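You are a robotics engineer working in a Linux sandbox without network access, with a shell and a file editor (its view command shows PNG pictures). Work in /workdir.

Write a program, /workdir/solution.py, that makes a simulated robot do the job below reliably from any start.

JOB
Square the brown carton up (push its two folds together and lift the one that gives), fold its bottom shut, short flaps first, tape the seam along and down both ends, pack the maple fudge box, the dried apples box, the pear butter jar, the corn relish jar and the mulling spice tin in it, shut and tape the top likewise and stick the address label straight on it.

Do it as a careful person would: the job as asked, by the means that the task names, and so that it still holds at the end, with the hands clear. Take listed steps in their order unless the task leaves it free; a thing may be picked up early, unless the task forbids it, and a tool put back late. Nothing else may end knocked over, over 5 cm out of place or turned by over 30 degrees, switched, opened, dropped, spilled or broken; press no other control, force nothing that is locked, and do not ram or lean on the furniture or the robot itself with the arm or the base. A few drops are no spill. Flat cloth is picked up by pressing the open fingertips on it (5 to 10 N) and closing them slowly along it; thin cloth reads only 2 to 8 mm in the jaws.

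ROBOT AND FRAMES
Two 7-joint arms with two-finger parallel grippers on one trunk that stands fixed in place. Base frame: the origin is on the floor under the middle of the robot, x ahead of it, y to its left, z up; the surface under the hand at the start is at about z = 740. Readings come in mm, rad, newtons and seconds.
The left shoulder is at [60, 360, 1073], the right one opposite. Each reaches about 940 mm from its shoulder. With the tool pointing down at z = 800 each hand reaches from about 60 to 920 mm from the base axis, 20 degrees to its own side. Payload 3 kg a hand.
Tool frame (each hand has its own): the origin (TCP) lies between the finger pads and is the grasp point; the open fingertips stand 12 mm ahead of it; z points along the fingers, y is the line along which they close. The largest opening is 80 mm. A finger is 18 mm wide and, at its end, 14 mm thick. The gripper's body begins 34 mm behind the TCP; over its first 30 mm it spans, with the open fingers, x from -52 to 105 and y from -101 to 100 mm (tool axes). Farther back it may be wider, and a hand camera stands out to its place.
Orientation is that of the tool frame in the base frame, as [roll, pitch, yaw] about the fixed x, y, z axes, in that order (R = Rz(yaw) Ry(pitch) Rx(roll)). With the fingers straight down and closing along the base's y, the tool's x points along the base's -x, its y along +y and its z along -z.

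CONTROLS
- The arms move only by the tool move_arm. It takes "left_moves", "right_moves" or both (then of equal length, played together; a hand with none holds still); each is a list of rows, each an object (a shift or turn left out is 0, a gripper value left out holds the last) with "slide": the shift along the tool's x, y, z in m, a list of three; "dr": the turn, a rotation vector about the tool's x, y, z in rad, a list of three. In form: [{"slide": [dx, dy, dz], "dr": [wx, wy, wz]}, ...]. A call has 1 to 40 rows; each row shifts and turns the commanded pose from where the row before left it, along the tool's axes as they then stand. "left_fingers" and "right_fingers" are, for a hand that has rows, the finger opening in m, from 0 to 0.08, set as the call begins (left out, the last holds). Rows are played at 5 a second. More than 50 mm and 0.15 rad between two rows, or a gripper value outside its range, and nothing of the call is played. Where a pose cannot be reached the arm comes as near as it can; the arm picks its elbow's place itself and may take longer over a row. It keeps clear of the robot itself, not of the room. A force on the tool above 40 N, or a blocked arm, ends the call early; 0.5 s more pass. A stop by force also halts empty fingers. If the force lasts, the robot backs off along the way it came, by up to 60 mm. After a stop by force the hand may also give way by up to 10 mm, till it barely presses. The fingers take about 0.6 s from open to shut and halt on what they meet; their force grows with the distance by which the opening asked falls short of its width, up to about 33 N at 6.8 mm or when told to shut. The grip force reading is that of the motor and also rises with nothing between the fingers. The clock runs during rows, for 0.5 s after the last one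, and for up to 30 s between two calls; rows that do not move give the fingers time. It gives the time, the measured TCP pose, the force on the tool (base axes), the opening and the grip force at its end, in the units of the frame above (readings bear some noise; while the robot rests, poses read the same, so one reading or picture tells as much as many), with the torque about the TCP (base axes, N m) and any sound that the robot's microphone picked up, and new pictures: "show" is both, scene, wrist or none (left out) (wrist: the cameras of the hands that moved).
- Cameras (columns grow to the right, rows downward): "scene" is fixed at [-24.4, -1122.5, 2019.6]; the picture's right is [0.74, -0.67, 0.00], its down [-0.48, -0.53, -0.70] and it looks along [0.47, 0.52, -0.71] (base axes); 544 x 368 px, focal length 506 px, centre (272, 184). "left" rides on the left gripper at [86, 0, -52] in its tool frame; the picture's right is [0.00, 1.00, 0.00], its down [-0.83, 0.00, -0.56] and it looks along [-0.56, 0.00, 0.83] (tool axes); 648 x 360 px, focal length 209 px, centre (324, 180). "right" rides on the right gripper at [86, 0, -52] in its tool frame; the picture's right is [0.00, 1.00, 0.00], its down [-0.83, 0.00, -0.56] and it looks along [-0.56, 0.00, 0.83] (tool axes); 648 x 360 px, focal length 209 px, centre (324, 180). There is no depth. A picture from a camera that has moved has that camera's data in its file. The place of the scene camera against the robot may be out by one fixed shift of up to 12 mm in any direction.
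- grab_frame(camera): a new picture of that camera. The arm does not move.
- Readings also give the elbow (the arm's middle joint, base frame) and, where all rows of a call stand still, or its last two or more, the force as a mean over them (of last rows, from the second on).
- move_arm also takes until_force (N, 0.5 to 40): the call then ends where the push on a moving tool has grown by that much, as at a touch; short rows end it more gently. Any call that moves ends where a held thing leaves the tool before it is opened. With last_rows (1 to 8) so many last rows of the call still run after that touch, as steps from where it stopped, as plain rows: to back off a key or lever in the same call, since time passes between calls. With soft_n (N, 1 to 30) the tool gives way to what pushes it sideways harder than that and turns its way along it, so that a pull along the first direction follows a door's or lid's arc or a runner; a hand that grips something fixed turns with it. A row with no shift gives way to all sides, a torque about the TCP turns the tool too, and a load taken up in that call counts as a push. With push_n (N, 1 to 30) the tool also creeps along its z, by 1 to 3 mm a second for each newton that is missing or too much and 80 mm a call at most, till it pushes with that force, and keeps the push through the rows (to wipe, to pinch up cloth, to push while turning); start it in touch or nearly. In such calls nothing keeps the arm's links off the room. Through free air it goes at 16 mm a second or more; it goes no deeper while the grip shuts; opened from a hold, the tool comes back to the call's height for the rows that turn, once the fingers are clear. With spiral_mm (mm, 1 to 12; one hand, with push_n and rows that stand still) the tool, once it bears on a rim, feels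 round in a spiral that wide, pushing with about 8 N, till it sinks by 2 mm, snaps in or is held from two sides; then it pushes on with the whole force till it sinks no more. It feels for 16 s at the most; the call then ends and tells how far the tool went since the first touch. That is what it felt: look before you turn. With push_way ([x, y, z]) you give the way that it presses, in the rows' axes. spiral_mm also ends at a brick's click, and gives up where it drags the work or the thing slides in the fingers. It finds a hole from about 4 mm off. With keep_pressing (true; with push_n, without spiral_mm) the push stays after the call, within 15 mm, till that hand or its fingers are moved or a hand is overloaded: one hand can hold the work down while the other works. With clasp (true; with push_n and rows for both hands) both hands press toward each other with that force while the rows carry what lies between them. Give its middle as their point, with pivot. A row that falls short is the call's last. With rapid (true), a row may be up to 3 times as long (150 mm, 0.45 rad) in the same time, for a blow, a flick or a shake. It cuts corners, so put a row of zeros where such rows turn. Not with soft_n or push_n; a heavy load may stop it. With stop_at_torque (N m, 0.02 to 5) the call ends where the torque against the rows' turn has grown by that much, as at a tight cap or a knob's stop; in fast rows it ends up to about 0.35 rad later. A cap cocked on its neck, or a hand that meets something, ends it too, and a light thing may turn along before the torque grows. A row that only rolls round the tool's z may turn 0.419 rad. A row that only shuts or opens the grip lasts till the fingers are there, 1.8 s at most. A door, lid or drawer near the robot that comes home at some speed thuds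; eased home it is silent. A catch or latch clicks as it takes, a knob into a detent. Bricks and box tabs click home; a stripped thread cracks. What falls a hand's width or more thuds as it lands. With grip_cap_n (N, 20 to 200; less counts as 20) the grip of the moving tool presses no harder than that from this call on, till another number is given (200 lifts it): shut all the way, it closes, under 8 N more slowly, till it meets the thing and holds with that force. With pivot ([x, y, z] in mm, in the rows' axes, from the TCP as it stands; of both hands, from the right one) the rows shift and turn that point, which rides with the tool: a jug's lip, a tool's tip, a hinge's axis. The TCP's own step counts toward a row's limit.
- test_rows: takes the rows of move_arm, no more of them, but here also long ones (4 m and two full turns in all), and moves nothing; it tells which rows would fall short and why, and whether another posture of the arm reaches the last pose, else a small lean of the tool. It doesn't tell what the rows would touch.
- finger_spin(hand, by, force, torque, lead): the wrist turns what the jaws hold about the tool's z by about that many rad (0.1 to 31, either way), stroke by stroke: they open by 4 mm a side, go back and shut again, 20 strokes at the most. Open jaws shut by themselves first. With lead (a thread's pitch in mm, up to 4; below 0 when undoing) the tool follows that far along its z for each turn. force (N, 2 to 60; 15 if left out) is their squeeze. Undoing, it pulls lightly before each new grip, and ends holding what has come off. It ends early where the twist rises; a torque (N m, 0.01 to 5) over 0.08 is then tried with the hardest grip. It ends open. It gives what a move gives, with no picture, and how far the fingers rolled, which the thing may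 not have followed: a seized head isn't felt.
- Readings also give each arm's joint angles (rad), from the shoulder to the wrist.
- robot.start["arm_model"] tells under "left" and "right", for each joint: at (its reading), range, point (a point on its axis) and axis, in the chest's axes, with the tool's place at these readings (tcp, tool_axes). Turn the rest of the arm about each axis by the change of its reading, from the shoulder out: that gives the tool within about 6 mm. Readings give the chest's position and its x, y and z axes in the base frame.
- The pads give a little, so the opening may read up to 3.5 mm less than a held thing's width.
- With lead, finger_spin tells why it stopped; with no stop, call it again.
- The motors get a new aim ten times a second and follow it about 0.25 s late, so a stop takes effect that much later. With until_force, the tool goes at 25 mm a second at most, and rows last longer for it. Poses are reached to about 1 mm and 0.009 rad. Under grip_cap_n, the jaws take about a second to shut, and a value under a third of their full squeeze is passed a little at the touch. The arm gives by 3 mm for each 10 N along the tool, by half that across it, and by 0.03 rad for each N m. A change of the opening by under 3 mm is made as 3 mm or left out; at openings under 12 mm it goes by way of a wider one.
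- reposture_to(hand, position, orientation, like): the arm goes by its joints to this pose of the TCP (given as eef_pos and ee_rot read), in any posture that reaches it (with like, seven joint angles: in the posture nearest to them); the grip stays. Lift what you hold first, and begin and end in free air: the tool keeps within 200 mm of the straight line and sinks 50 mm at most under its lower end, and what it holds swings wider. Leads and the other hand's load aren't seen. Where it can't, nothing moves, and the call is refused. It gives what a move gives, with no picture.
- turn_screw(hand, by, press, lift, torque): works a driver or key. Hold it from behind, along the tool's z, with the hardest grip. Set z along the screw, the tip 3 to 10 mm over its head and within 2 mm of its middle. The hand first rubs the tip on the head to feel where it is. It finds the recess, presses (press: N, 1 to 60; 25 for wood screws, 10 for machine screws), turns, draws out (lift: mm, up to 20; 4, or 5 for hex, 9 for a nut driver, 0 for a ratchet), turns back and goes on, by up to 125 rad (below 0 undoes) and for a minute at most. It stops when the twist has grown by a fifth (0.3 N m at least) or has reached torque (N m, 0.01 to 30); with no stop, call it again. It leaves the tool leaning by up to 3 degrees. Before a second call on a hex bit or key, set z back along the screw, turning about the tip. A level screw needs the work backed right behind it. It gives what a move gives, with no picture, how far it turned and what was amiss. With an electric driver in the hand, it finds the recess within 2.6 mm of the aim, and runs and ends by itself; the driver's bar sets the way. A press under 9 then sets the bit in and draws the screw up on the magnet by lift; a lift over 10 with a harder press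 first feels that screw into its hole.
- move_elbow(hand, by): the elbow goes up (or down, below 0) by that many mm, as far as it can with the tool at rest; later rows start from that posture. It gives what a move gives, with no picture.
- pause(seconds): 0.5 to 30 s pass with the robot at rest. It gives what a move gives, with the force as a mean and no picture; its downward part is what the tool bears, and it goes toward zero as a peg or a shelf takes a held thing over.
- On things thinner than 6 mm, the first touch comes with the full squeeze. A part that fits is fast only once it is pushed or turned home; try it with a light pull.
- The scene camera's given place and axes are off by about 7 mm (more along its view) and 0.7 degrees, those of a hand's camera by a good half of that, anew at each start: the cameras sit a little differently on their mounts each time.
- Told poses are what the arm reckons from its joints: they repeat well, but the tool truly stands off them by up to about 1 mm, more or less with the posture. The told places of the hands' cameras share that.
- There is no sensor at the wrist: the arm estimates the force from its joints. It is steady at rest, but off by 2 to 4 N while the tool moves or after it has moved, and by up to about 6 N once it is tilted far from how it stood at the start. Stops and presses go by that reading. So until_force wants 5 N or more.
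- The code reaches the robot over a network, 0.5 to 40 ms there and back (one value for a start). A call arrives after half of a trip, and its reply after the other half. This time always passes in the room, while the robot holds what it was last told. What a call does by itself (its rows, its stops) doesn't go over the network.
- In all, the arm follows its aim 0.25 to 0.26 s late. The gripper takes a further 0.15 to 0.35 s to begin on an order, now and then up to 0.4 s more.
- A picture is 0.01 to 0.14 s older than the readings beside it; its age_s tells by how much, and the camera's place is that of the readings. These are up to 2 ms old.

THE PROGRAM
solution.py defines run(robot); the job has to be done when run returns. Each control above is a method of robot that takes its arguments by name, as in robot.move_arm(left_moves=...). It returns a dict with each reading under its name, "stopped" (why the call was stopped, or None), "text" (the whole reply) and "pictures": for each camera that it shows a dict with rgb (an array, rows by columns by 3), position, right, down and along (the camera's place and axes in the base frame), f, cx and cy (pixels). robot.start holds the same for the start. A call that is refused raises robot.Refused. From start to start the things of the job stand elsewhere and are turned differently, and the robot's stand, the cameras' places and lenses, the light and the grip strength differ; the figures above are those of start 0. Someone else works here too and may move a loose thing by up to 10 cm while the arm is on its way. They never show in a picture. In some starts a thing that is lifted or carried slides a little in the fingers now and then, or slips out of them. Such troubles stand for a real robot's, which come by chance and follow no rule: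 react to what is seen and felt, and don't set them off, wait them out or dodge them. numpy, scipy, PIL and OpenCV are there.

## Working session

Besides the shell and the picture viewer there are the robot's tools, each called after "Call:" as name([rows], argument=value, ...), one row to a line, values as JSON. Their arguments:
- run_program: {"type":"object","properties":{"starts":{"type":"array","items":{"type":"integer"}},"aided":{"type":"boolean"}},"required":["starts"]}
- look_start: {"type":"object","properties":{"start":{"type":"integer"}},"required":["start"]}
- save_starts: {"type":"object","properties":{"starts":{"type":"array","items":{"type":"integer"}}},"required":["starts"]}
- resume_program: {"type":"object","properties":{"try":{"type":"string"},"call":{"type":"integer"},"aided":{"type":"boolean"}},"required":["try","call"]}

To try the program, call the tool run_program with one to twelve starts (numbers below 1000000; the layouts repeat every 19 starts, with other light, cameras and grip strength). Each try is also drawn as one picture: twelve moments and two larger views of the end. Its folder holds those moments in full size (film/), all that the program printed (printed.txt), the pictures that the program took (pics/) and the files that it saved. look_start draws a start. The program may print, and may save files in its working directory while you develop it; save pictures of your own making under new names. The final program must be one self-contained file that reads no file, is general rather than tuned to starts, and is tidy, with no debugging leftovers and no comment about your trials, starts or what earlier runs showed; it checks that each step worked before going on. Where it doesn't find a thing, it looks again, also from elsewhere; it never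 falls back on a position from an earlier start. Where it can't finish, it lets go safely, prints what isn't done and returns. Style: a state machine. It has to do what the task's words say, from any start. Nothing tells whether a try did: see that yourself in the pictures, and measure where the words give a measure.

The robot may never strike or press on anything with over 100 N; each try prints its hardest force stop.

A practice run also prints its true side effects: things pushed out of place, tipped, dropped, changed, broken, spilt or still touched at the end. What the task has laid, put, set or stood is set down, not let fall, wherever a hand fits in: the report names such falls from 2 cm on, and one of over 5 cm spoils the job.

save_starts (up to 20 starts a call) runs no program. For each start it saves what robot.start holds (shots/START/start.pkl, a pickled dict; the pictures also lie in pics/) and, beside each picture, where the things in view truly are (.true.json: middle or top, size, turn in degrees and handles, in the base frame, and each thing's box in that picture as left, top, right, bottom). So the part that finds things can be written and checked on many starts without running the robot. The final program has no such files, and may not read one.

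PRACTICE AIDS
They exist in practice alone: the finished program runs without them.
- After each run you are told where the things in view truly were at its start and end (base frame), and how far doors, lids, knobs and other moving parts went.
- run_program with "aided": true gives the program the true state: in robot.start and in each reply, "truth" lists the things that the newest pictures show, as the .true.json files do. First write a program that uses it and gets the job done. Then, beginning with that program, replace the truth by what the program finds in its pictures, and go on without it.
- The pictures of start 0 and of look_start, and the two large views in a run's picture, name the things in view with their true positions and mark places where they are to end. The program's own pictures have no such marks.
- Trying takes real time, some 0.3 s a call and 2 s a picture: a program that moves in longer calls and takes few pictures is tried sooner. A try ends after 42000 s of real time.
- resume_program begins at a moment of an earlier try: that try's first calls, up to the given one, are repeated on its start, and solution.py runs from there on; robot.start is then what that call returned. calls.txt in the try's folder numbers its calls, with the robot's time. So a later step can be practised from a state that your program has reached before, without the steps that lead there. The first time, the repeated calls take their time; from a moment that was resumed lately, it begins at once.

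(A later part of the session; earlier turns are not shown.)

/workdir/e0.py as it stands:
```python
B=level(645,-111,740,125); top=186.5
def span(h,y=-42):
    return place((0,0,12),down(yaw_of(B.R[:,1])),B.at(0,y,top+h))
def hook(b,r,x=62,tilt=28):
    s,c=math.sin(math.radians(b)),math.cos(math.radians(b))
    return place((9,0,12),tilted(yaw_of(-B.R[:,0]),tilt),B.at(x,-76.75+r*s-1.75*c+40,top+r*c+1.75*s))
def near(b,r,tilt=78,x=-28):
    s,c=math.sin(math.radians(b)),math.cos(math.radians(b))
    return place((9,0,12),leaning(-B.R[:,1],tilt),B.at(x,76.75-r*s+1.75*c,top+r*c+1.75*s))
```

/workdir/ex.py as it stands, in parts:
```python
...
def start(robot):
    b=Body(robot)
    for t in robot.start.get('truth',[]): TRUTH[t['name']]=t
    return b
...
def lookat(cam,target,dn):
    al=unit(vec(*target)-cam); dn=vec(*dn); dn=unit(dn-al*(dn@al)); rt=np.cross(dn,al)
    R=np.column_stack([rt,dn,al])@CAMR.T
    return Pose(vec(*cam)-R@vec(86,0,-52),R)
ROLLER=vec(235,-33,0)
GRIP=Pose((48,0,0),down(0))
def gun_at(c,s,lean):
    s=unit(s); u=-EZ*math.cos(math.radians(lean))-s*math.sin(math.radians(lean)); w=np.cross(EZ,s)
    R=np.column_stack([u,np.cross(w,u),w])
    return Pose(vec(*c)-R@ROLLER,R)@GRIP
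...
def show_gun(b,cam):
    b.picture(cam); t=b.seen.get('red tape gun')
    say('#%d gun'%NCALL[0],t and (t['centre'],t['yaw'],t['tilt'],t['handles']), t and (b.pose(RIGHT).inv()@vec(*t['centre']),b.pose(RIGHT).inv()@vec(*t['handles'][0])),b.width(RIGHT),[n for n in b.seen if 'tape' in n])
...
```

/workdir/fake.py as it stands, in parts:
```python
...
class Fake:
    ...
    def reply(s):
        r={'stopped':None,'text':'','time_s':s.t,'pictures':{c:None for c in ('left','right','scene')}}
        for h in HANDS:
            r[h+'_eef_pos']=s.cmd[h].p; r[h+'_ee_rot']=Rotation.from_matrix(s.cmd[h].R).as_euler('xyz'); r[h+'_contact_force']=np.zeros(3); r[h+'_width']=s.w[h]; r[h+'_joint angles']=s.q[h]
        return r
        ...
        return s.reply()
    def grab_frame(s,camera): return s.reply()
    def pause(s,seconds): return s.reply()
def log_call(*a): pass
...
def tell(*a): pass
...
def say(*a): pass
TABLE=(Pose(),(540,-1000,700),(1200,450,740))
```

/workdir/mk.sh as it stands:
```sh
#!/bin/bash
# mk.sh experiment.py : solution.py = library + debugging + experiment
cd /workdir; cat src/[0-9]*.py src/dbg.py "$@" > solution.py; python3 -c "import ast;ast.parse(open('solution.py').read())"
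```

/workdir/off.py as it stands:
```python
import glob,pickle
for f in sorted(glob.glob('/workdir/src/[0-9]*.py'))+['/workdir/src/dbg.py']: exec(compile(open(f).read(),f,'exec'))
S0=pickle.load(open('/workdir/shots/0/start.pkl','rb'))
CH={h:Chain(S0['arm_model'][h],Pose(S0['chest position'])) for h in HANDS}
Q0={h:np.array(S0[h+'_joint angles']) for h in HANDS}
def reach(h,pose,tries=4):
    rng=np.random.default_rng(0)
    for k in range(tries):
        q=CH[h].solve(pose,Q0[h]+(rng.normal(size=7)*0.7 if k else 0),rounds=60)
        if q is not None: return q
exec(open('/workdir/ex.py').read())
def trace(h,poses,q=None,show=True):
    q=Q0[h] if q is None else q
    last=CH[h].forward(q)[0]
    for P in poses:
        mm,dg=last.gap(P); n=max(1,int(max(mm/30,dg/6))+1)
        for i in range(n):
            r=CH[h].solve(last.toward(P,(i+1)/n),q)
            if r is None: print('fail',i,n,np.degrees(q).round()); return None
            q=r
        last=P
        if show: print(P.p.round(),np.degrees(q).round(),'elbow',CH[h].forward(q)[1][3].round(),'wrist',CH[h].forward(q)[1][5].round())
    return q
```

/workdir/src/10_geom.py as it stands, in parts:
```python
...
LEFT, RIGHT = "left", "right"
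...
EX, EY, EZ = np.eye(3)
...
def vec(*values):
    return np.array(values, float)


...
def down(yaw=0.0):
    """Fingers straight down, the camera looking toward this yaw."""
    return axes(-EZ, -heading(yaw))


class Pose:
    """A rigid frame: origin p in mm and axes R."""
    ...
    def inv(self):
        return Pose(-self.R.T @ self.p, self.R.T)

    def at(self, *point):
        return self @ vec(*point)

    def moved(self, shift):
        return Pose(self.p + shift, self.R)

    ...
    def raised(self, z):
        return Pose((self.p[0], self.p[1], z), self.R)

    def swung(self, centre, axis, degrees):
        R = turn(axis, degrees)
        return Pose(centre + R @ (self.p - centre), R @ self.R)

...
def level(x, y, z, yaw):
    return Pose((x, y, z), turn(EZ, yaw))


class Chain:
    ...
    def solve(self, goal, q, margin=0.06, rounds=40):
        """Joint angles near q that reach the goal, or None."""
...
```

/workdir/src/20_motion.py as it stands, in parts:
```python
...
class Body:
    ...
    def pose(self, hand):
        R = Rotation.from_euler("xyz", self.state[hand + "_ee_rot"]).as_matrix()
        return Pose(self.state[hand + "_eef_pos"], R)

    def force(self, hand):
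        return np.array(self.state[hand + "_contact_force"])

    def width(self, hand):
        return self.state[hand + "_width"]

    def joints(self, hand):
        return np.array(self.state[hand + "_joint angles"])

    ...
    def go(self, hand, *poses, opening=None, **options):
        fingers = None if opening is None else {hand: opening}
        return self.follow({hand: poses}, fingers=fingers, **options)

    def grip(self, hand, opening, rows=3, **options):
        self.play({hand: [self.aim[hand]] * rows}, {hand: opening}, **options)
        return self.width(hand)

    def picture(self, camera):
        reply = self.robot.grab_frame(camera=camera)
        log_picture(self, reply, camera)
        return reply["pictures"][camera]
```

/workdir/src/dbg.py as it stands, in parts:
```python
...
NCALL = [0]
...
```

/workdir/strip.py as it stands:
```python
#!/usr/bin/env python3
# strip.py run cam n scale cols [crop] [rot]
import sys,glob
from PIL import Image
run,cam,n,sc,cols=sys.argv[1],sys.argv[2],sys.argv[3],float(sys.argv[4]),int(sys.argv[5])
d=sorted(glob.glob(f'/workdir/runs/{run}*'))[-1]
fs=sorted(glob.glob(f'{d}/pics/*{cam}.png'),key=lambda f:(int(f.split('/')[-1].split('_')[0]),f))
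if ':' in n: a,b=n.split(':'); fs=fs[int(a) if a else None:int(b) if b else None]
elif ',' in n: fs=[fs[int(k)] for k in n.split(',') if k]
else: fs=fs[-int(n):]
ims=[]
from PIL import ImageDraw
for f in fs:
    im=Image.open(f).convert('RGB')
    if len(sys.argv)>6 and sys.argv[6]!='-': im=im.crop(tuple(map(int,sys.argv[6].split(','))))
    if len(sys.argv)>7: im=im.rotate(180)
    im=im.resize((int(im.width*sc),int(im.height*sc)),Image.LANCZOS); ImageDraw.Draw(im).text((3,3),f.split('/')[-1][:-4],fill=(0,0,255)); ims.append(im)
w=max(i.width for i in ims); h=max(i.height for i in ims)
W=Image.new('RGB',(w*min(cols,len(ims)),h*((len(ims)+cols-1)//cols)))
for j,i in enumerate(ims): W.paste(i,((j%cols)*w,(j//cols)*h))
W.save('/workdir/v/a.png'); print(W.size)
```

```bash
cd /workdir; ls runs; ls v | head -50; for r in 007 008 009 010 011 012; do echo $r $(ls runs/${r}*/pics | grep -c png); done; sed -n '/^def run/,$p' runs/008_start9/solution.py
```

```text
002_start0
003_start0
004_start0
005_start17
006_start17
007_start9
008_start9
009_start9
010_start9
011_start9
012_start9
013_start9
014_start9
015_start9
016_start9
017_start9
018_start9
019_start9
020_start9
021_start9
022_start9
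023_start9
024_start9
025_start9
026_start9
027_start9
028_start9
029_start9
030_start9
031_start9
032_start9
033_start9
034_start9
035_start9
036_start9
037_start9
038_start9
a.png
b.png
s0.png
s1.png
007 13
008 7
009 9
010 4
011 6
012 4
def run(robot):
    b=start(robot)
    b.go(RIGHT,Pose((650,-600,1000),down(0)),opening=55); b.picture(RIGHT)
    G=gun_pose(); g=G@GRIP; say(G.p,G.yaw)
    b.go(RIGHT,g.raised(880),g.raised(820)); b.go(RIGHT,g,step=15); b.grip(RIGHT,0)
    b.go(RIGHT,g.raised(790),step=4); b.go(RIGHT,g.raised(850),step=8); show_gun(b,RIGHT)
    p1=Pose((650,-520,1000),down(0))
    b.go(RIGHT,p1,step=12,swing=3); show_gun(b,RIGHT)
    p2=p1.swung(p1.p,EX,90); b.go(RIGHT,p2,swing=4); show_gun(b,RIGHT)
    s=-EX
    b.go(RIGHT,gun_at((680,-400,880),s,20),gun_at((680,0,820),s,20),swing=4,step=20); show_gun(b,RIGHT)
    b.go(LEFT,lookat((640,260,960),(660,0,800),(0,0,1)),lookat((650,190,860),(650,0,780),(0,0,1)),opening=80); show_gun(b,LEFT)
    b.go(RIGHT,gun_at((680,0,770),s,20)); show_gun(b,LEFT)
```

```bash
cd /workdir; ls runs/008_start9/pics runs/009_start9/pics runs/010_start9/pics runs/011_start9/pics runs/012_start9/pics | grep -v json | tr '\n' ' '; python3 strip.py 008 left 2 1.0 2; cp v/a.png v/b.png; python3 strip.py 008 right 2 1.0 2;  python3 - <<'EOF'
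from PIL import Image
a=Image.open('/workdir/v/b.png'); b=Image.open('/workdir/v/a.png'); W=Image.new('RGB',(a.width,a.height*2)); W.paste(a,(0,0)); W.paste(b,(0,a.height)); W.save('/workdir/v/a.png')
EOF
sed -n '/^def run/,$p' runs/011_start9/solution.py; sed -n '/^def run/,$p' runs/012_start9/solution.py
```

```text
runs/008_start9/pics: 025_right.png 032_right.png 035_right.png 038_right.png 041_right.png 043_left.png 046_left.png  runs/009_start9/pics: 047_left.png 058_left.png 061_left.png 063_left.png 065_left.png 068_left.png 070_left.png 073_left.png 075_left.png  runs/010_start9/pics: 048_left.png 059_left.png 061_left.png 063_left.png  runs/011_start9/pics: 048_left.png 051_left.png 054_left.png 059_left.png 062_left.png 064_left.png  runs/012_start9/pics: 048_left.png 058_left.png 066_left.png 074_left.png (1296, 360)
(1296, 360)
def run(robot):
    b=start(robot); s=-EX; Y=0
    b.go(RIGHT,gun_at((640,Y,880),s,0),step=20)
    b.go(LEFT,lookat((650,190,900),(650,0,870),(0,0,1)),opening=80); b.picture(LEFT)
    b.go(RIGHT,gun_at((640,Y,880),s,-40),step=20,swing=4);b.picture(LEFT)
    b.go(RIGHT,lying((650,0,860),45),step=15,swing=4)
    b.go(RIGHT,lying((650,110,850),45),step=15,swing=4);b.picture(LEFT)
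    b.go(RIGHT,lying((650,110,850),90),step=15,swing=4);b.picture(LEFT)
    b.go(RIGHT,lying((650,160,830),90),step=15,swing=4);b.picture(LEFT)
def run(robot):
    b=start(robot); s=heading(150); c=vec(720,-190,0)
    def st(tag,pic=True):
        G=b.pose(RIGHT)@GRIP.inv()
        say(tag,G@ROLLER,b.force(RIGHT),b.width(RIGHT))
        if pic: b.picture(LEFT); say('   ',b.seen['brown carton']['centre'],[t for n,t in b.seen.items() if 'tape' in n and 'gun' not in n])
    at=lambda d,z,l: gun_at(c+s*d+EZ*z,s,l)
    b.go(RIGHT,at(0,790,20),step=20,swing=4)
    b.go(LEFT,lookat((730,10,860),(700,-170,760),(0,0,1)))
    for l in (45,-20,-38):
        b.go(RIGHT,at(0,770,l),step=10,swing=4); st('above',0)
        b.go(RIGHT,at(0,754,l),step=4); robot.pause(seconds=1.5); st('press %d'%l,0)
        b.go(RIGHT,at(45,754,l),step=5); st('drag',0)
        b.go(RIGHT,at(60,780,l),step=5); st('lift')
```

View /workdir/v/a.png

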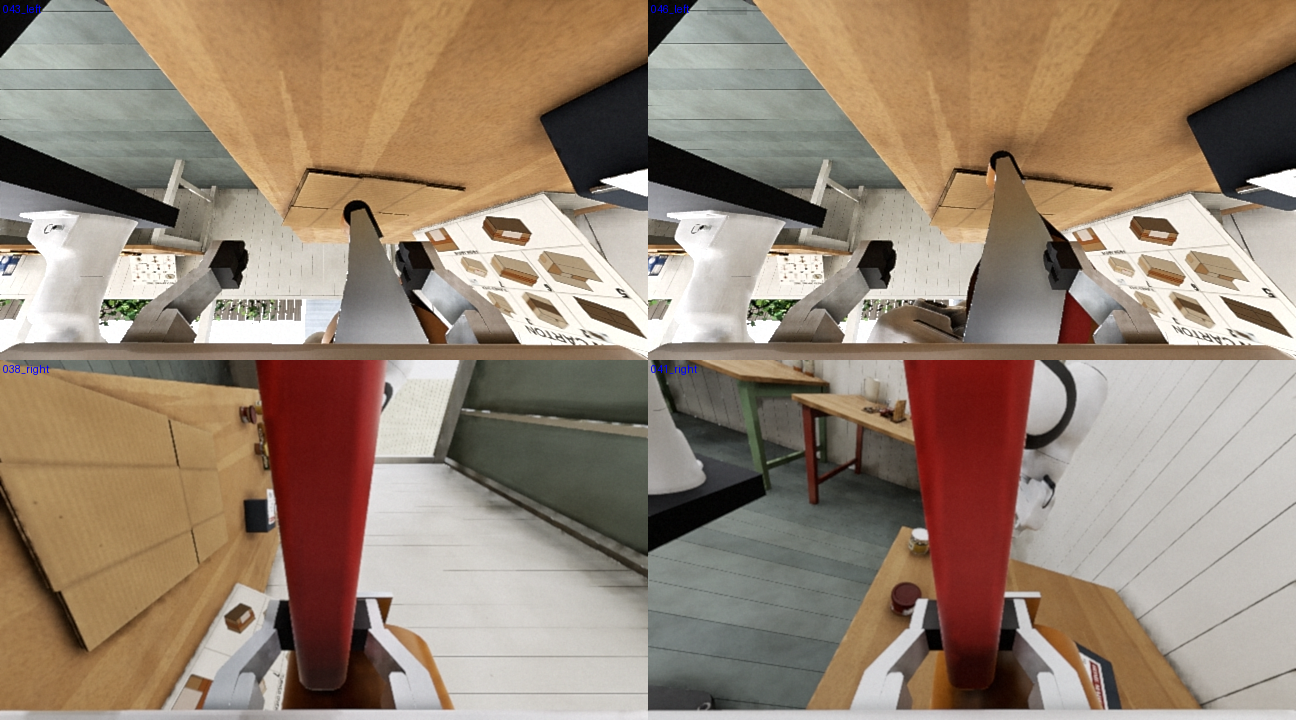

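```bash
cd /workdir; python3 - <<'EOF'
from PIL import Image
import glob
fs=['runs/011_start9/pics/%s_left.png'%n for n in ('048','051','054','059','062','064')]
W=Image.new('RGB',(1296,720))
for i,f in enumerate(fs):
    im=Image.open(f).convert('RGB').crop((180,30,468,270)).resize((432,360),Image.LANCZOS)
    if i<3: im=im.rotate(180)
    W.paste(im,((i%3)*432,(i//3)*360))
W.save('v/a.png')
EOF
```

```text
(no output)
```

View /workdir/v/a.png

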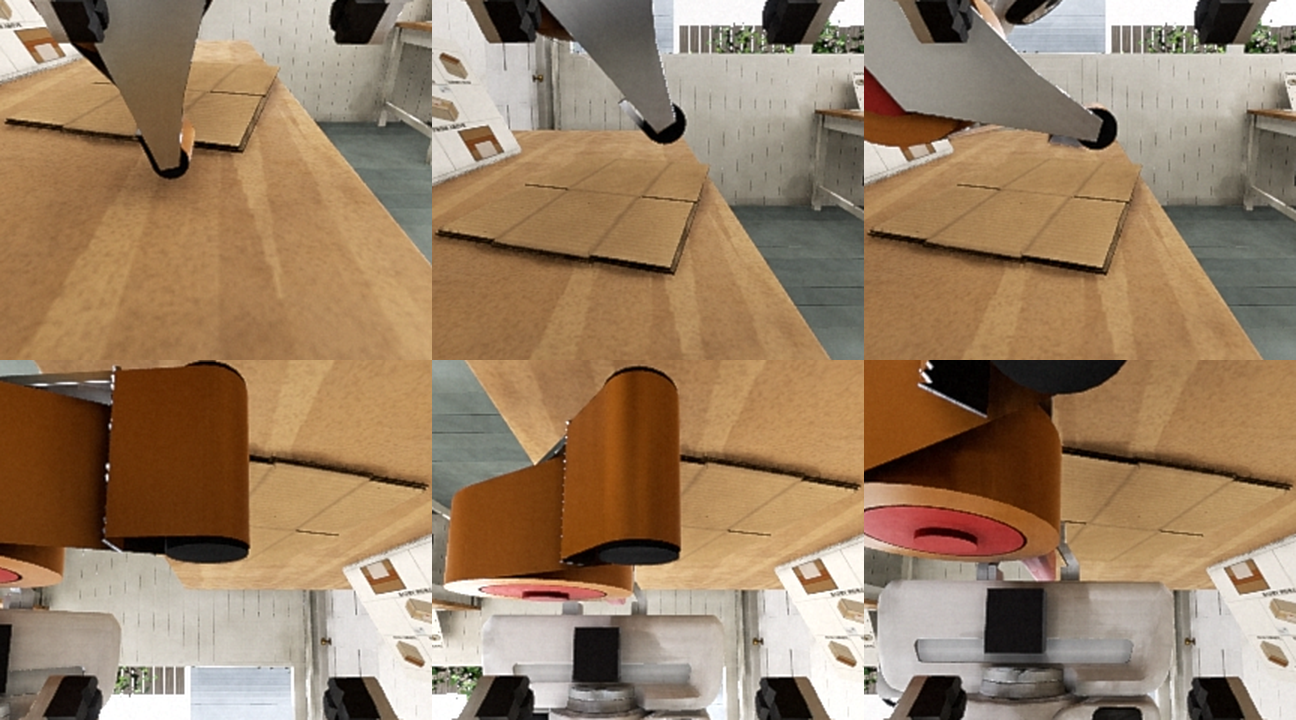

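```bash
cd /workdir; python3 - <<'EOF'
s=open('src/20_motion.py').read()
s=s.replace('''    def grip(self''','''    def repose(self, hand, pose, like):
        """Goes to a pose by the joints, ending in a posture near the given one."""
        self.state = self.robot.reposture_to(
            hand=hand, position=pose.p.tolist(), like=[float(a) for a in like],
            orientation=Rotation.from_matrix(pose.R).as_euler("xyz").tolist())
        self.aim[hand] = self.pose(hand)
        log_call(self, [hand])

    def grip(self''')
open('src/20_motion.py','w').write(s)
s=open('fake.py').read()
s=s.replace("    def grab_frame(","""    def reposture_to(s,hand,position,orientation,like):
        s.n+=1; P=Pose(position,Rotation.from_euler('xyz',orientation).as_matrix()); q=CH[hand].solve(P,like,rounds=100)
        print(s.n,'repose',None if q is None else np.degrees(q).round()); s.q[hand]=q; s.cmd[hand]=P; return s.reply()
    def grab_frame(""")
open('fake.py','w').write(s)
EOF
cat >> e0.py <<'EOF'
def rol(x,h,lean): return gun_at(B.at(x,0,top+h),B.R[:,0],lean)
def tapes(b,*cams):
    for c in cams:
        b.picture(c); say('  #%d'%NCALL[0],c,[t for n,t in b.seen.items() if 'tape' in n and 'gun' not in n])
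def st(b,tag):
    G=b.pose(RIGHT)@GRIP.inv(); say('#%d'%NCALL[0],tag,B.inv()@(G@ROLLER)-vec(0,0,top),B.R.T@b.force(RIGHT),B.R.T@b.force(LEFT),b.width(RIGHT))
EOF
cat > e1.py <<'EOF'
def run(robot):
    b=start(robot)
    b.go(LEFT,b.aim[LEFT].moved(vec(0,0,-8)),step=4); say(b.force(LEFT))
    b.go(RIGHT,b.aim[RIGHT].moved(vec(0,-120,90)))
    b.repose(RIGHT,Pose((600,-520,1000),down(0)),np.radians([-10,0,0,130,0,50,-10]))
    b.go(RIGHT,Pose((650,-600,1000),down(0)),opening=55); b.picture(RIGHT)
    G=gun_pose(); g=G@GRIP; say(G.p,G.yaw)
    b.go(RIGHT,g.raised(880),g.raised(820)); b.go(RIGHT,g,step=15); b.grip(RIGHT,0)
    b.go(RIGHT,g.raised(790),step=4); b.go(RIGHT,g.raised(850),step=8)
    p1=Pose((650,-520,1060),down(0))
    b.go(RIGHT,p1,step=14,swing=3)
    p2=p1.swung(p1.p,EX,75); b.go(RIGHT,p2,swing=4)
    b.go(RIGHT,rol(-230,40,-30),rol(-150,-50,-30),swing=4,step=16); show_gun(b,RIGHT); tell(b,'ready','scene',LEFT)
EOF
cat > /tmp/t3.py <<'EOF'
exec(open('/workdir/fake.py').read()); exec(open('/workdir/e0.py').read()); exec(open('/workdir/e1.py').read())
f=Fake({LEFT:np.radians([17,27,22,114,0,14,-21]),RIGHT:np.radians([-3,9,12,152,152,72,-173])},(80,70)); f.obst={'table':TABLE}
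f.obst['box']=(B,(-108,-78,0),(108,78,186))
gun_pose=lambda: level(640,-600,769,5); show_gun=lambda *a:0
run(f)
f.start.update(f.reply()); b=start(f)
for p in ((-120,-55,-30),(-120,14,-30),(0,14,-30),(120,14,30),(120,-55,50),(120,-55,90)): b.go(RIGHT,rol(*p))
EOF
python3 /tmp/t3.py;  ./mk.sh ex.py e0.py e1.py; tail -1 runs/038_start9/calls.txt
```

```text
1  L[17 28 22 114 0 13 -21]  
2  R[-12 -8 3 155 131 67 -156]  
3 repose [-13.   7.  -3. 121.   1.  52. -17.]
4  R[-17 19 -5 104 2 57 -23]  
5  R[-18 40 -3 98 3 41 -27]  
6  R[-18 46 -3 97 3 37 -28]  
7  R[-18 46 -3 97 3 37 -28]  
8  R[-18 44 -3 98 3 39 -28]  
9  R[-18 37 -3 99 3 44 -27]  
10  R[-12 11 -4 105 1 63 -16]  
11  R[-36 35 4 84 57 109 -39]  
12  R[-22 29 18 104 123 52 62]  
13  R[-22 29 18 107 126 53 58]  
14  R[-21 27 20 111 129 53 55]  
15  R[-21 20 20 111 127 49 62]  
16  R[-17 11 25 124 142 48 52]  
17  R[-10 3 30 131 158 45 23] UNREACH R4..R10/11 Rbody1-Lj6:-57 Rfing-Lwrist:-50 Rtip-Lwrist:-47 Rbody2-Lfore:-44 Rbody1-Lwrist:-27
18  R[-10 3 30 131 158 45 23] UNREACH R0..R3/4 Rcam-Lfore:-57 Rbody1-Lj6:-56 Rbody1-Lwrist:-27 Rbody2-Lfore:-26 Rblack-Lwrist:4
19  R[-26 94 71 130 160 72 -168] UNREACH R0..R5/7 Rbody1-Lj6:-55 Rbody2-Lfore:-14 Rbody2-Lj6:-10 Rbody1-Lwrist:0 Rcam-Lfore:11
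147 192.3 s grab_frame
```

Call:
resume_program(try="038_start9", call=147, aided=true)

```text
start 9: the program ran to its end; ended at 227 s after 17 calls; force stops 0; side effects: parcel back bottom is still touched; parcel front bottom is still touched; parcel gun is still touched; picture: runs/039_start9/film.png
truly, at the start (base frame, mm): brown carton middle [727.0, -182.0, 742.0], turned -106.0 degrees; maple fudge box middle [707.0, 4.0, 758.0], turned 53.0 degrees; brown carton inside top [680.0, -169.0, 818.0], turned -106.0 degrees; dried apples box middle [704.0, 121.0, 762.0], turned 91.0 degrees; pear butter jar middle [726.0, 271.0, 763.0], turned 123.0 degrees; corn relish jar middle [620.0, 98.0, 763.0], turned -109.0 degrees; mulling spice tin middle [610.0, 195.0, 760.0], turned 166.0 degrees; address label middle [881.0, 99.0, 815.0], turned -112.0 degrees; brown carton back bottom flap middle [596.0, -301.0, 751.0], turned to 0.0 degrees (shut 90.0, open 0.0); brown carton back wall middle [687.0, -327.0, 751.0], turned to 178.0 degrees (shut 90.0, open 0.0); brown carton front bottom flap middle [637.0, -157.0, 742.0], turned to 0.0 degrees (shut 90.0, open 0.0); brown carton back top flap middle [777.0, -352.0, 751.0], turned to 0.0 degrees (shut 90.0, open 0.0); brown carton left bottom flap middle [649.0, -129.0, 748.0], turned to 0.0 degrees (shut 90.0, open 0.0); brown carton left wall middle [735.0, -153.0, 748.0], turned to 2.0 degrees (shut 90.0, open 0.0); label feeder middle [905.0, 89.0, 777.0], turned -112.0 degrees; brown carton front top flap middle [818.0, -208.0, 742.0], turned to 0.0 degrees (shut 90.0, open 0.0)
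truly, at the end (base frame, mm): brown carton middle [583.0, -153.0, 871.0], turned -55.0 degrees; maple fudge box middle [690.0, 370.0, 758.0], turned 0.0 degrees; brown carton inside top [646.0, -109.0, 921.0], turned -55.0 degrees; dried apples box middle [790.0, 370.0, 762.0], turned 180.0 degrees; pear butter jar middle [726.0, 271.0, 763.0], turned 123.0 degrees; corn relish jar middle [601.0, 371.0, 763.0], turned -89.0 degrees; address label middle [881.0, 99.0, 815.0], turned -112.0 degrees; brown carton left bottom flap middle [607.0, -55.0, 923.0], turned to 89.7 degrees (shut 90.0, open 0.0); brown carton front bottom flap middle [614.0, -131.0, 927.0], turned to 90.0 degrees (shut 90.0, open 0.0); red tape gun middle [796.0, -327.0, 972.0], turned 125.0 degrees; brown carton back bottom flap middle [681.0, -91.0, 927.0], turned to 90.0 degrees (shut 90.0, open 0.0); brown carton left wall middle [587.0, -23.0, 871.0], turned to 87.8 degrees (shut 90.0, open 0.0); brown carton back wall middle [712.0, -70.0, 871.0], turned to 92.2 degrees (shut 90.0, open 0.0); brown carton left top flap middle [587.0, -23.0, 782.0], turned to -0.0 degrees (shut 90.0, open 0.0); brown carton right wall middle [708.0, -199.0, 871.0], turned to 87.8 degrees (shut 90.0, open 0.0); brown carton front top flap middle [582.0, -153.0, 778.0], turned to -0.6 degrees (shut 90.0, open 0.0)
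truly, parts that move: brown carton back bottom flap turns from 90 (shut) to 0 (open) degrees: 0 at the start, 0 to 90 on the way, 90 at the end; brown carton back wall turns from 90 (shut) to 0 (open) degrees: 178 at the start, 90.8 to 178 on the way, 92.2 at the end; brown carton front bottom flap turns from 90 (shut) to 0 (open) degrees: 0 at the start, 0 to 90 on the way, 90 at the end; brown carton back top flap turns from 90 (shut) to 0 (open) degrees: 0 at the start, 0 to 0 on the way, 0 at the end; brown carton left bottom flap turns from 90 (shut) to 0 (open) degrees: 0 at the start, 0 to 92.3 on the way, 89.7 at the end; brown carton left wall turns from 90 (shut) to 0 (open) degrees: 2 at the start, 2 to 89.2 on the way, 87.8 at the end; brown carton front top flap turns from 90 (shut) to 0 (open) degrees: 0 at the start, -0.6 to 0 on the way, -0.6 at the end; brown carton right bottom flap turns from 90 (shut) to 0 (open) degrees: 53.3 at the start, 53.3 to 91.8 on the way, 89.7 at the end
[-1.5  1.  18.5]
[ 684. -625.  769.] 21.0
#15 gun ([796.0, -327.0, 972.0], 125.0, 90, [[814.0, -353.0, 1062.0]]) (array([-46.6,  17.6,   0. ]), array([47.2, -0.1,  0.1])) 21.9 ['red tape gun']
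#17 ready [583, -153, 871] -55.0 90 fb=90 ft=0 kb=90 kw=92 lb=89 lt=0 lw=87 rt=0 rw=87
```

```bash
cd /workdir; cat > e1.py <<'EOF'
def run(robot):
    b=start(robot); L=-45
    b.go(RIGHT,rol(-135,-52,L),step=8,swing=3); st(b,'before')
    for x in (-122,-119,-117):
        b.go(RIGHT,rol(x,-52,L),step=3); st(b,x)
    robot.pause(seconds=1)
    b.go(RIGHT,rol(-117,-25,L),step=4); st(b,'up')
    b.go(RIGHT,rol(-117,0,L),step=4); st(b,'up'); tapes(b,'scene')
    b.go(RIGHT,rol(-115,7,L),rol(-108,10,-35),rol(-95,10,-25),step=3,swing=3); st(b,'corner')
    b.go(RIGHT,rol(-50,10,-15),step=5); st(b,'top'); 
    b.go(RIGHT,rol(-10,10,-15),step=5); st(b,'top'); tapes(b,'scene',LEFT); tell(b,'','scene')
EOF
./mk.sh ex.py e0.py e1.py; tail -1 runs/039_start9/calls.txt
```

```text
164 227.2 s grab_frame
```

Call:
resume_program(try="039_start9", call=164, aided=true)

```text
start 9: the program ran to its end; ended at 250 s after 14 calls; force stops 0; side effects: parcel back bottom is still touched; parcel front bottom is still touched; parcel gun is still touched; picture: runs/040_start9/film.png
truly, at the start (base frame, mm): brown carton middle [727.0, -182.0, 742.0], turned -106.0 degrees; maple fudge box middle [707.0, 4.0, 758.0], turned 53.0 degrees; brown carton inside top [680.0, -169.0, 818.0], turned -106.0 degrees; dried apples box middle [704.0, 121.0, 762.0], turned 91.0 degrees; pear butter jar middle [726.0, 271.0, 763.0], turned 123.0 degrees; corn relish jar middle [620.0, 98.0, 763.0], turned -109.0 degrees; mulling spice tin middle [610.0, 195.0, 760.0], turned 166.0 degrees; address label middle [881.0, 99.0, 815.0], turned -112.0 degrees; brown carton back bottom flap middle [596.0, -301.0, 751.0], turned to 0.0 degrees (shut 90.0, open 0.0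); brown carton back wall middle [687.0, -327.0, 751.0], turned to 178.0 degrees (shut 90.0, open 0.0); brown carton front bottom flap middle [637.0, -157.0, 742.0], turned to 0.0 degrees (shut 90.0, open 0.0); brown carton back top flap middle [777.0, -352.0, 751.0], turned to 0.0 degrees (shut 90.0, open 0.0); brown carton left bottom flap middle [649.0, -129.0, 748.0], turned to 0.0 degrees (shut 90.0, open 0.0); brown carton left wall middle [735.0, -153.0, 748.0], turned to 2.0 degrees (shut 90.0, open 0.0); label feeder middle [905.0, 89.0, 777.0], turned -112.0 degrees; brown carton front top flap middle [818.0, -208.0, 742.0], turned to 0.0 degrees (shut 90.0, open 0.0)
truly, at the end (base frame, mm): brown carton middle [583.0, -151.0, 872.0], turned -55.0 degrees; maple fudge box middle [690.0, 370.0, 758.0], turned 0.0 degrees; brown carton inside top [645.0, -107.0, 922.0], turned -55.0 degrees; dried apples box middle [790.0, 370.0, 762.0], turned 180.0 degrees; pear butter jar middle [726.0, 271.0, 763.0], turned 123.0 degrees; mulling spice tin middle [610.0, 195.0, 760.0], turned 166.0 degrees; address label middle [881.0, 99.0, 815.0], turned -112.0 degrees; brown carton left bottom flap middle [607.0, -54.0, 923.0], turned to 90.0 degrees (shut 90.0, open 0.0); brown carton front bottom flap middle [614.0, -129.0, 928.0], turned to 90.0 degrees (shut 90.0, open 0.0); red tape gun middle [716.0, -216.0, 1067.0], turned -56.0 degrees; brown carton back bottom flap middle [680.0, -89.0, 927.0], turned to 90.3 degrees (shut 90.0, open 0.0); brown carton left wall middle [586.0, -22.0, 871.0], turned to 88.0 degrees (shut 90.0, open 0.0); brown carton back wall middle [712.0, -67.0, 872.0], turned to 92.0 degrees (shut 90.0, open 0.0); brown carton right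 bottom flap middle [687.0, -165.0, 924.0], turned to 90.0 degrees (shut 90.0, open 0.0); brown carton left top flap middle [586.0, -22.0, 781.0], turned to -0.0 degrees (shut 90.0, open 0.0); brown carton right wall middle [708.0, -197.0, 873.0], turned to 88.0 degrees (shut 90.0, open 0.0)
truly, parts that move: brown carton back bottom flap turns from 90 (shut) to 0 (open) degrees: 0 at the start, 0 to 90.3 on the way, 90.3 at the end; brown carton back wall turns from 90 (shut) to 0 (open) degrees: 178 at the start, 92 to 178 on the way, 92 at the end; brown carton front bottom flap turns from 90 (shut) to 0 (open) degrees: 0 at the start, 0 to 90 on the way, 90 at the end; brown carton back top flap turns from 90 (shut) to 0 (open) degrees: 0 at the start, 0 to 0 on the way, 0 at the end; brown carton left bottom flap turns from 90 (shut) to 0 (open) degrees: 0 at the start, 0 to 90 on the way, 90 at the end; brown carton left wall turns from 90 (shut) to 0 (open) degrees: 2 at the start, 2 to 88 on the way, 88 at the end; brown carton front top flap turns from 90 (shut) to 0 (open) degrees: 0 at the start, -1 to 0 on the way, -1 at the end; brown carton right bottom flap turns from 90 (shut) to 0 (open) degrees: 89.5 at the start, 89.5 to 90 on the way, 90 at the end
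#1 before [-135.9   -0.5  -52. ] [ 1.5  0.4 -4.7] [ 1.7  1.2 18.6] 21.9
#2 -122 [-123.4    0.   -52.1] [-1.4 -0.  -4.6] [ 1.   0.7 18. ] 21.9
  #3 t=231 R[ 804 -338  983] e[ 1.1 -2.4 -0.1]/0.9 F[ 3.8 -3.7 -3.5] w21.9 heard: rip
#3 -119 [-123.3    0.   -54.5] [-5.2 -1.  -3.5] [ 1.4  0.8 18. ] 21.9
#4 -117 [-123.3    0.1  -54.5] [-7.  -0.1 -3.6] [ 1.2  0.8 17.8] 21.9
  #5 t=235 R[ 803 -337 1011] e[ 1.3 -2.5  0.5]/1.0 F[ 1.9 -3.5 -6.4] w22.3 heard: rip
#5 up [-121.7    0.7  -27.2] [-4.   0.5 -6.4] [ 1.7  1.  18.5] 22.3
  #6 t=237 R[ 802 -337 1035] e[ 0.9 -2.7 -0.2]/0.9 F[ 1.  -4.4 -6.1] w22.3 heard: rip
#6 up [-121.4    1.1   -2.6] [-4.2  1.7 -6.1] [ 2.   0.8 18.2] 22.3
  #7 scene []
  #8 t=244 R[ 765 -284 1098] e[ 2.8 -6.2  6.2]/1.8 F[  6.4 -14.3   6.4] w23.0 heard: rip
#8 corner [-106.4   -0.3   13. ] [-15.4   3.    6.4] [ 2.4 -0.7 17.6] 23.0
  #9 t=248 R[ 721 -222 1108] e[ 1.5 -4.5 -0.2]/1.8 F[ 4.5 -8.  -6.3] w29.2 heard: rip
#9 top [-59.9   1.6   7.4] [-9.1  0.9 -6.3] [ 3.7 -0.  18.3] 29.2
#10 top [-25.3   1.4   6. ] [-11.   -0.1  -5. ] [ 6.1  0.5 18.4] 34.7
  #11 scene []
  #12 left []
#13  [583, -151, 872] -55.0 90 fb=90 ft=-1 kb=90 kw=92 lb=90 lt=0 lw=88 rb=90 rt=0 rw=88
```

```bash
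cd /workdir; python3 strip.py 040 left 1 1.0 1 - r; cp v/a.png v/b.png; python3 strip.py 040 scene 0,1 2.0 2 190,110,352,290;  python3 - <<'EOF'
from PIL import Image
a=Image.open('/workdir/v/b.png'); b=Image.open('/workdir/v/a.png'); W=Image.new('RGB',(a.width+b.width,max(a.height,b.height))); W.paste(a,(0,0)); W.paste(b,(a.width,0)); W.save('/workdir/v/a.png')
EOF
```

```text
(648, 360)
(648, 360)
```

View /workdir/v/a.png

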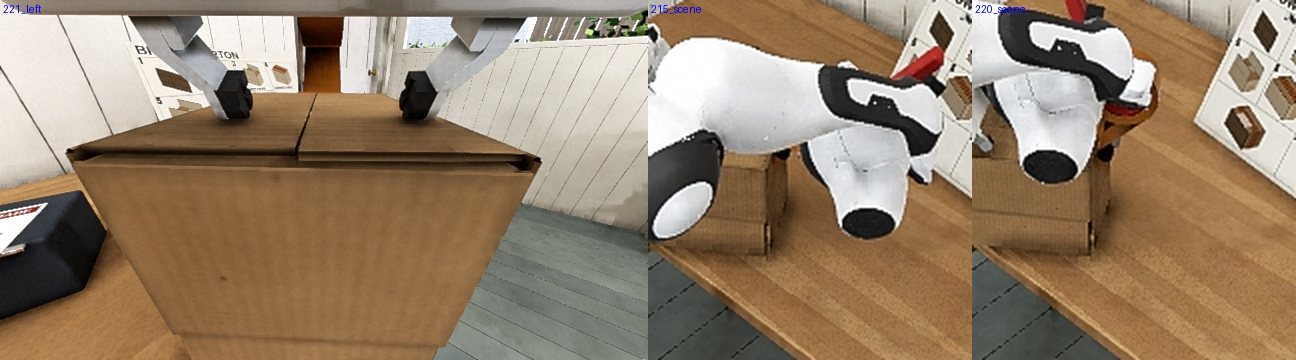

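```bash
cd /workdir; cat >> src/dbg.py <<'EOF'
EOF
sed -i 's/if extra and "as much as was asked" not in extra: print(out, extra)/if extra == "heard: rip": print("   rip")\n    elif extra and "as much as was asked" not in extra: print(out, extra)/' src/dbg.py
cat > e1.py <<'EOF'
def gt(b):
    b.picture(RIGHT); t=b.seen.get('red tape gun')
    if t: say('     gun in hand',b.pose(RIGHT).inv()@vec(*t['centre']))
def run(robot):
    b=start(robot); L=-25
    b.go(RIGHT,rol(-135,-52,L),step=8,swing=3); st(b,'before')
    for x in (-124,-121,-118):
        b.go(RIGHT,rol(x,-52,L),step=3); st(b,x)
    b.go(RIGHT,rol(-118,-30,L),step=4); st(b,'up')
    b.go(RIGHT,rol(-118,-4,L),step=4); st(b,'up'); gt(b)
    for p in ((-116,8,-20),(-108,16,-15),(-97,16,-10),(-90,14,-10),(-80,12,-10),(-50,12,-10),(-10,12,-10)):
        b.go(RIGHT,rol(*p),step=4,swing=3); st(b,p)
    gt(b); tapes(b,'scene',LEFT); tell(b,'','scene')
EOF
./mk.sh ex.py e0.py e1.py
```

```text
(no output)
```

Call:
resume_program(try="039_start9", call=164, aided=true)

```text
start 9: the program ran to its end; ended at 248 s after 18 calls; force stops 0; side effects: parcel back bottom is still touched; parcel front bottom is still touched; parcel gun is still touched; picture: runs/041_start9/film.png
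truly, at the start (base frame, mm): brown carton middle [727.0, -182.0, 742.0], turned -106.0 degrees; maple fudge box middle [707.0, 4.0, 758.0], turned 53.0 degrees; brown carton inside top [680.0, -169.0, 818.0], turned -106.0 degrees; dried apples box middle [704.0, 121.0, 762.0], turned 91.0 degrees; pear butter jar middle [726.0, 271.0, 763.0], turned 123.0 degrees; corn relish jar middle [620.0, 98.0, 763.0], turned -109.0 degrees; mulling spice tin middle [610.0, 195.0, 760.0], turned 166.0 degrees; address label middle [881.0, 99.0, 815.0], turned -112.0 degrees; brown carton back bottom flap middle [596.0, -301.0, 751.0], turned to 0.0 degrees (shut 90.0, open 0.0); brown carton back wall middle [687.0, -327.0, 751.0], turned to 178.0 degrees (shut 90.0, open 0.0); brown carton front bottom flap middle [637.0, -157.0, 742.0], turned to 0.0 degrees (shut 90.0, open 0.0); brown carton back top flap middle [777.0, -352.0, 751.0], turned to 0.0 degrees (shut 90.0, open 0.0); brown carton left bottom flap middle [649.0, -129.0, 748.0], turned to 0.0 degrees (shut 90.0, open 0.0); brown carton left wall middle [735.0, -153.0, 748.0], turned to 2.0 degrees (shut 90.0, open 0.0); label feeder middle [905.0, 89.0, 777.0], turned -112.0 degrees; brown carton front top flap middle [818.0, -208.0, 742.0], turned to 0.0 degrees (shut 90.0, open 0.0)
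truly, at the end (base frame, mm): brown carton middle [583.0, -153.0, 871.0], turned -55.0 degrees; maple fudge box middle [690.0, 370.0, 758.0], turned 0.0 degrees; brown carton inside top [646.0, -109.0, 921.0], turned -55.0 degrees; dried apples box middle [790.0, 370.0, 762.0], turned 180.0 degrees; pear butter jar middle [726.0, 271.0, 763.0], turned 123.0 degrees; mulling spice tin middle [610.0, 195.0, 760.0], turned 166.0 degrees; address label middle [881.0, 99.0, 815.0], turned -112.0 degrees; brown carton left bottom flap middle [607.0, -55.0, 923.0], turned to 89.7 degrees (shut 90.0, open 0.0); brown carton front bottom flap middle [614.0, -131.0, 927.0], turned to 90.0 degrees (shut 90.0, open 0.0); red tape gun middle [693.0, -179.0, 1070.0], turned 125.0 degrees; brown carton back bottom flap middle [681.0, -91.0, 927.0], turned to 90.0 degrees (shut 90.0, open 0.0); brown carton left wall middle [587.0, -23.0, 871.0], turned to 87.8 degrees (shut 90.0, open 0.0); brown carton back wall middle [712.0, -70.0, 871.0], turned to 92.2 degrees (shut 90.0, open 0.0); brown carton right bottom flap middle [687.0, -167.0, 923.0], turned to 89.7 degrees (shut 90.0, open 0.0); brown carton left top flap middle [587.0, -23.0, 781.0], turned to -0.0 degrees (shut 90.0, open 0.0); brown carton right wall middle [708.0, -199.0, 871.0], turned to 87.8 degrees (shut 90.0, open 0.0)
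truly, parts that move: brown carton back bottom flap turns from 90 (shut) to 0 (open) degrees: 0 at the start, 0 to 90 on the way, 90 at the end; brown carton back wall turns from 90 (shut) to 0 (open) degrees: 178 at the start, 92.2 to 178 on the way, 92.2 at the end; brown carton front bottom flap turns from 90 (shut) to 0 (open) degrees: 0 at the start, 0 to 90 on the way, 90 at the end; brown carton back top flap turns from 90 (shut) to 0 (open) degrees: 0 at the start, 0 to 0 on the way, 0 at the end; brown carton left bottom flap turns from 90 (shut) to 0 (open) degrees: 0 at the start, 0 to 89.7 on the way, 89.7 at the end; brown carton left wall turns from 90 (shut) to 0 (open) degrees: 2 at the start, 2 to 87.8 on the way, 87.8 at the end; brown carton front top flap turns from 90 (shut) to 0 (open) degrees: 0 at the start, -0.6 to 0 on the way, -0.6 at the end; brown carton left top flap turns from 90 (shut) to 0 (open) degrees: -0 at the start, -0 to -0 on the way, -0 at the end
#1 before [-134.2    0.   -50.7] [ 0.9  0.5 -5. ] [ 0.3  0.8 17.8] 21.9
#2 -124 [-123.8    0.6  -51.6] [-0.9  0.5 -4.2] [ 1.1  0.8 18.2] 21.9
#3 -121 [-122.7    0.8  -52. ] [-3.3  1.1 -3.8] [ 1.1  0.7 17.9] 21.9
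   rip
#4 -118 [-122.9    1.5  -53.8] [-6.7  0.  -3.6] [ 1.1  1.1 17.9] 21.9
#5 up [-122.6    1.4  -31.7] [-6.3  1.3 -6.5] [ 0.9  0.7 17.9] 21.9
  #6 t=235 R[ 775 -299 1078] e[ 0.  -2.2  0.2]/1.0 F[ 1.6 -3.7 -7.6] w21.9 heard: rip, rip
#6 up [-122.3    2.2   -5.5] [-3.9  0.8 -7.6] [ 1.   0.7 17.7] 21.9
     gun in hand [-46.1  17.4  -0.3]
   rip
#8 (-116, 8, -20) [-116.7   -0.1    8.5] [-2.7  1.2 -4.8] [ 0.9  0.4 17.9] 21.9
#9 (-108, 16, -15) [-106.6   -0.1   16.5] [-1.1  1.2 -6.2] [ 0.6  0.3 17.6] 21.9
#10 (-97, 16, -10) [-95.9  -0.1  16.9] [-2.2  1.7 -5. ] [ 0.4  0.4 17.7] 21.9
#11 (-90, 14, -10) [-87.6  -0.3  15.7] [-2.9  1.6 -2. ] [ 0.2  0.3 17.6] 21.9
   rip
#12 (-80, 12, -10) [-76.8  -0.1  15.6] [-3.1  2.   3.8] [ 0.1  0.2 17.6] 21.9
   rip
#13 (-50, 12, -10) [-46.2   0.1  15.5] [-1.7  1.3  2.7] [ 0.8  0.2 17.8] 21.9
   rip
#14 (-10, 12, -10) [-6.9 -0.2 15.6] [-1.9  0.8  1.6] [-0.   0.3 17.4] 21.9
     gun in hand [-46.9  17.7   0.1]
  #16 scene []
  #17 left []
#18  [583, -153, 871] -55.0 90 fb=90 kb=90 kw=92 lb=89 lt=0 lw=87 rb=89 rw=87
```

```bash
cd /workdir; python3 strip.py 041 left 1 2.0 1 174,150,474,330 r; tail -1 runs/041_start9/calls.txt
```

```text
(600, 360)
182 247.8 s grab_frame
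```

View /workdir/v/a.png

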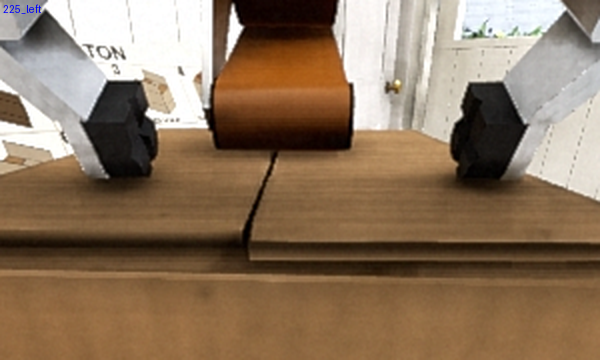

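```bash
cd /workdir; cat >> ex.py <<'EOF'
def rows_for(b,hand,poses):
    rows,last=[],b.aim[hand]
    for P in poses:
        s=last.inv()@P; rows.append({"slide":(s.p/1000).tolist(),"dr":Rotation.from_matrix(s.R).as_rotvec().tolist()}); last=P
    return {hand+'_moves':rows}
def test(b,hand,poses):
    r=b.robot.test_rows(**rows_for(b,hand,poses)); NCALL[0]+=1; say('test:',r['text'][:400])
def gt(b):
    b.picture(RIGHT); t=b.seen.get('red tape gun')
    if t: say('     gun in hand',b.pose(RIGHT).inv()@vec(*t['centre']))
EOF
cat > e1.py <<'EOF'
def run(robot):
    b=start(robot)
    b.go(LEFT,b.aim[LEFT].moved(vec(0,0,30)+B.R[:,0]*20),step=8); tell(b,'let go',LEFT,'scene'); st(b,'')
    b.go(LEFT,b.aim[LEFT].moved(B.R[:,0]*120-B.R[:,1]*150))
    b.go(LEFT,lookat(B.at(230,-230,230),B.at(110,0,150),(0,0,1)))
    tell(b,'away',LEFT,'scene'); say(np.degrees(b.joints(RIGHT)),np.degrees(b.joints(LEFT)))
    test(b,RIGHT,[rol(40,13,0),rol(80,13,10),rol(105,14,30),rol(122,0,50),rol(122,-55,60)])
EOF
./mk.sh ex.py e0.py e1.py
```

```text
(no output)
```

Call:
resume_program(try="041_start9", call=182, aided=true)

```text
start 9: the program ran to its end; ended at 254 s after 8 calls; force stops 0; side effects: parcel gun is still touched; picture: runs/042_start9/film.png
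truly, at the start (base frame, mm): brown carton middle [727.0, -182.0, 742.0], turned -106.0 degrees; maple fudge box middle [707.0, 4.0, 758.0], turned 53.0 degrees; brown carton inside top [680.0, -169.0, 818.0], turned -106.0 degrees; dried apples box middle [704.0, 121.0, 762.0], turned 91.0 degrees; pear butter jar middle [726.0, 271.0, 763.0], turned 123.0 degrees; corn relish jar middle [620.0, 98.0, 763.0], turned -109.0 degrees; mulling spice tin middle [610.0, 195.0, 760.0], turned 166.0 degrees; address label middle [881.0, 99.0, 815.0], turned -112.0 degrees; brown carton back bottom flap middle [596.0, -301.0, 751.0], turned to 0.0 degrees (shut 90.0, open 0.0); brown carton back wall middle [687.0, -327.0, 751.0], turned to 178.0 degrees (shut 90.0, open 0.0); brown carton front bottom flap middle [637.0, -157.0, 742.0], turned to 0.0 degrees (shut 90.0, open 0.0); brown carton back top flap middle [777.0, -352.0, 751.0], turned to 0.0 degrees (shut 90.0, open 0.0); brown carton left bottom flap middle [649.0, -129.0, 748.0], turned to 0.0 degrees (shut 90.0, open 0.0); brown carton left wall middle [735.0, -153.0, 748.0], turned to 2.0 degrees (shut 90.0, open 0.0); label feeder middle [905.0, 89.0, 777.0], turned -112.0 degrees; brown carton front top flap middle [818.0, -208.0, 742.0], turned to 0.0 degrees (shut 90.0, open 0.0)
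truly, at the end (base frame, mm): brown carton middle [581.0, -151.0, 871.0], turned -55.0 degrees; maple fudge box middle [690.0, 370.0, 758.0], turned 0.0 degrees; dried apples box middle [790.0, 370.0, 762.0], turned 180.0 degrees; pear butter jar middle [726.0, 271.0, 763.0], turned 123.0 degrees; corn relish jar middle [601.0, 371.0, 763.0], turned -89.0 degrees; mulling spice tin middle [610.0, 195.0, 760.0], turned 166.0 degrees; address label middle [881.0, 99.0, 815.0], turned -112.0 degrees; red tape gun middle [693.0, -178.0, 1070.0], turned 125.0 degrees; brown carton left bottom flap middle [605.0, -54.0, 923.0], turned to 89.7 degrees (shut 90.0, open 0.0); brown carton left wall middle [585.0, -22.0, 871.0], turned to 87.8 degrees (shut 90.0, open 0.0); brown carton right bottom flap middle [686.0, -165.0, 923.0], turned to 89.7 degrees (shut 90.0, open 0.0); brown carton back bottom flap middle [679.0, -90.0, 927.0], turned to 90.0 degrees (shut 90.0, open 0.0); brown carton front bottom flap middle [612.0, -130.0, 927.0], turned to 90.0 degrees (shut 90.0, open 0.0); brown carton back wall middle [710.0, -68.0, 871.0], turned to 92.2 degrees (shut 90.0, open 0.0); brown carton right wall middle [707.0, -198.0, 871.0], turned to 87.8 degrees (shut 90.0, open 0.0); brown carton left top flap middle [585.0, -22.0, 782.0], turned to -0.0 degrees (shut 90.0, open 0.0)
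truly, parts that move: brown carton back bottom flap turns from 90 (shut) to 0 (open) degrees: 0 at the start, 0 to 90 on the way, 90 at the end; brown carton back wall turns from 90 (shut) to 0 (open) degrees: 178 at the start, 92.2 to 178 on the way, 92.2 at the end; brown carton front bottom flap turns from 90 (shut) to 0 (open) degrees: 0 at the start, 0 to 90 on the way, 90 at the end; brown carton back top flap turns from 90 (shut) to 0 (open) degrees: 0 at the start, 0 to 0 on the way, 0 at the end; brown carton left bottom flap turns from 90 (shut) to 0 (open) degrees: 0 at the start, 0 to 89.7 on the way, 89.7 at the end; brown carton left wall turns from 90 (shut) to 0 (open) degrees: 2 at the start, 2 to 87.8 on the way, 87.8 at the end; brown carton front top flap turns from 90 (shut) to 0 (open) degrees: 0 at the start, -0.6 to 0 on the way, -0.6 at the end; brown carton left top flap turns from 90 (shut) to 0 (open) degrees: -0 at the start, -0 to -0 on the way, -0 at the end
#3 let go [581, -151, 871] -55.0 90 fb=90 kb=90 kw=92 lb=89 lt=0 lw=87 rb=89
#3  [-6.3 -0.5 15.2] [-1.1  1.1  1.1] [-0.7 -2.3  0.1] 21.9
#7 away [581, -151, 871] -55.0 90 fb=90 kb=90 kw=92 lb=89 lt=0 lw=87 rb=89 rw=87
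[-15.6   4.2  28.7 126.3 147.4  44.1  33.7] [   5.8   28.2    7.6   96.2   35.4   71.1 -120.8]
test: right hand would fall short: row 2, 3, 4, 5 (row 2: joint 5 at its end (1 is at the shoulder); short by 40.0 mm and 0.087 rad; another posture of the arm reaches the last pose)
```

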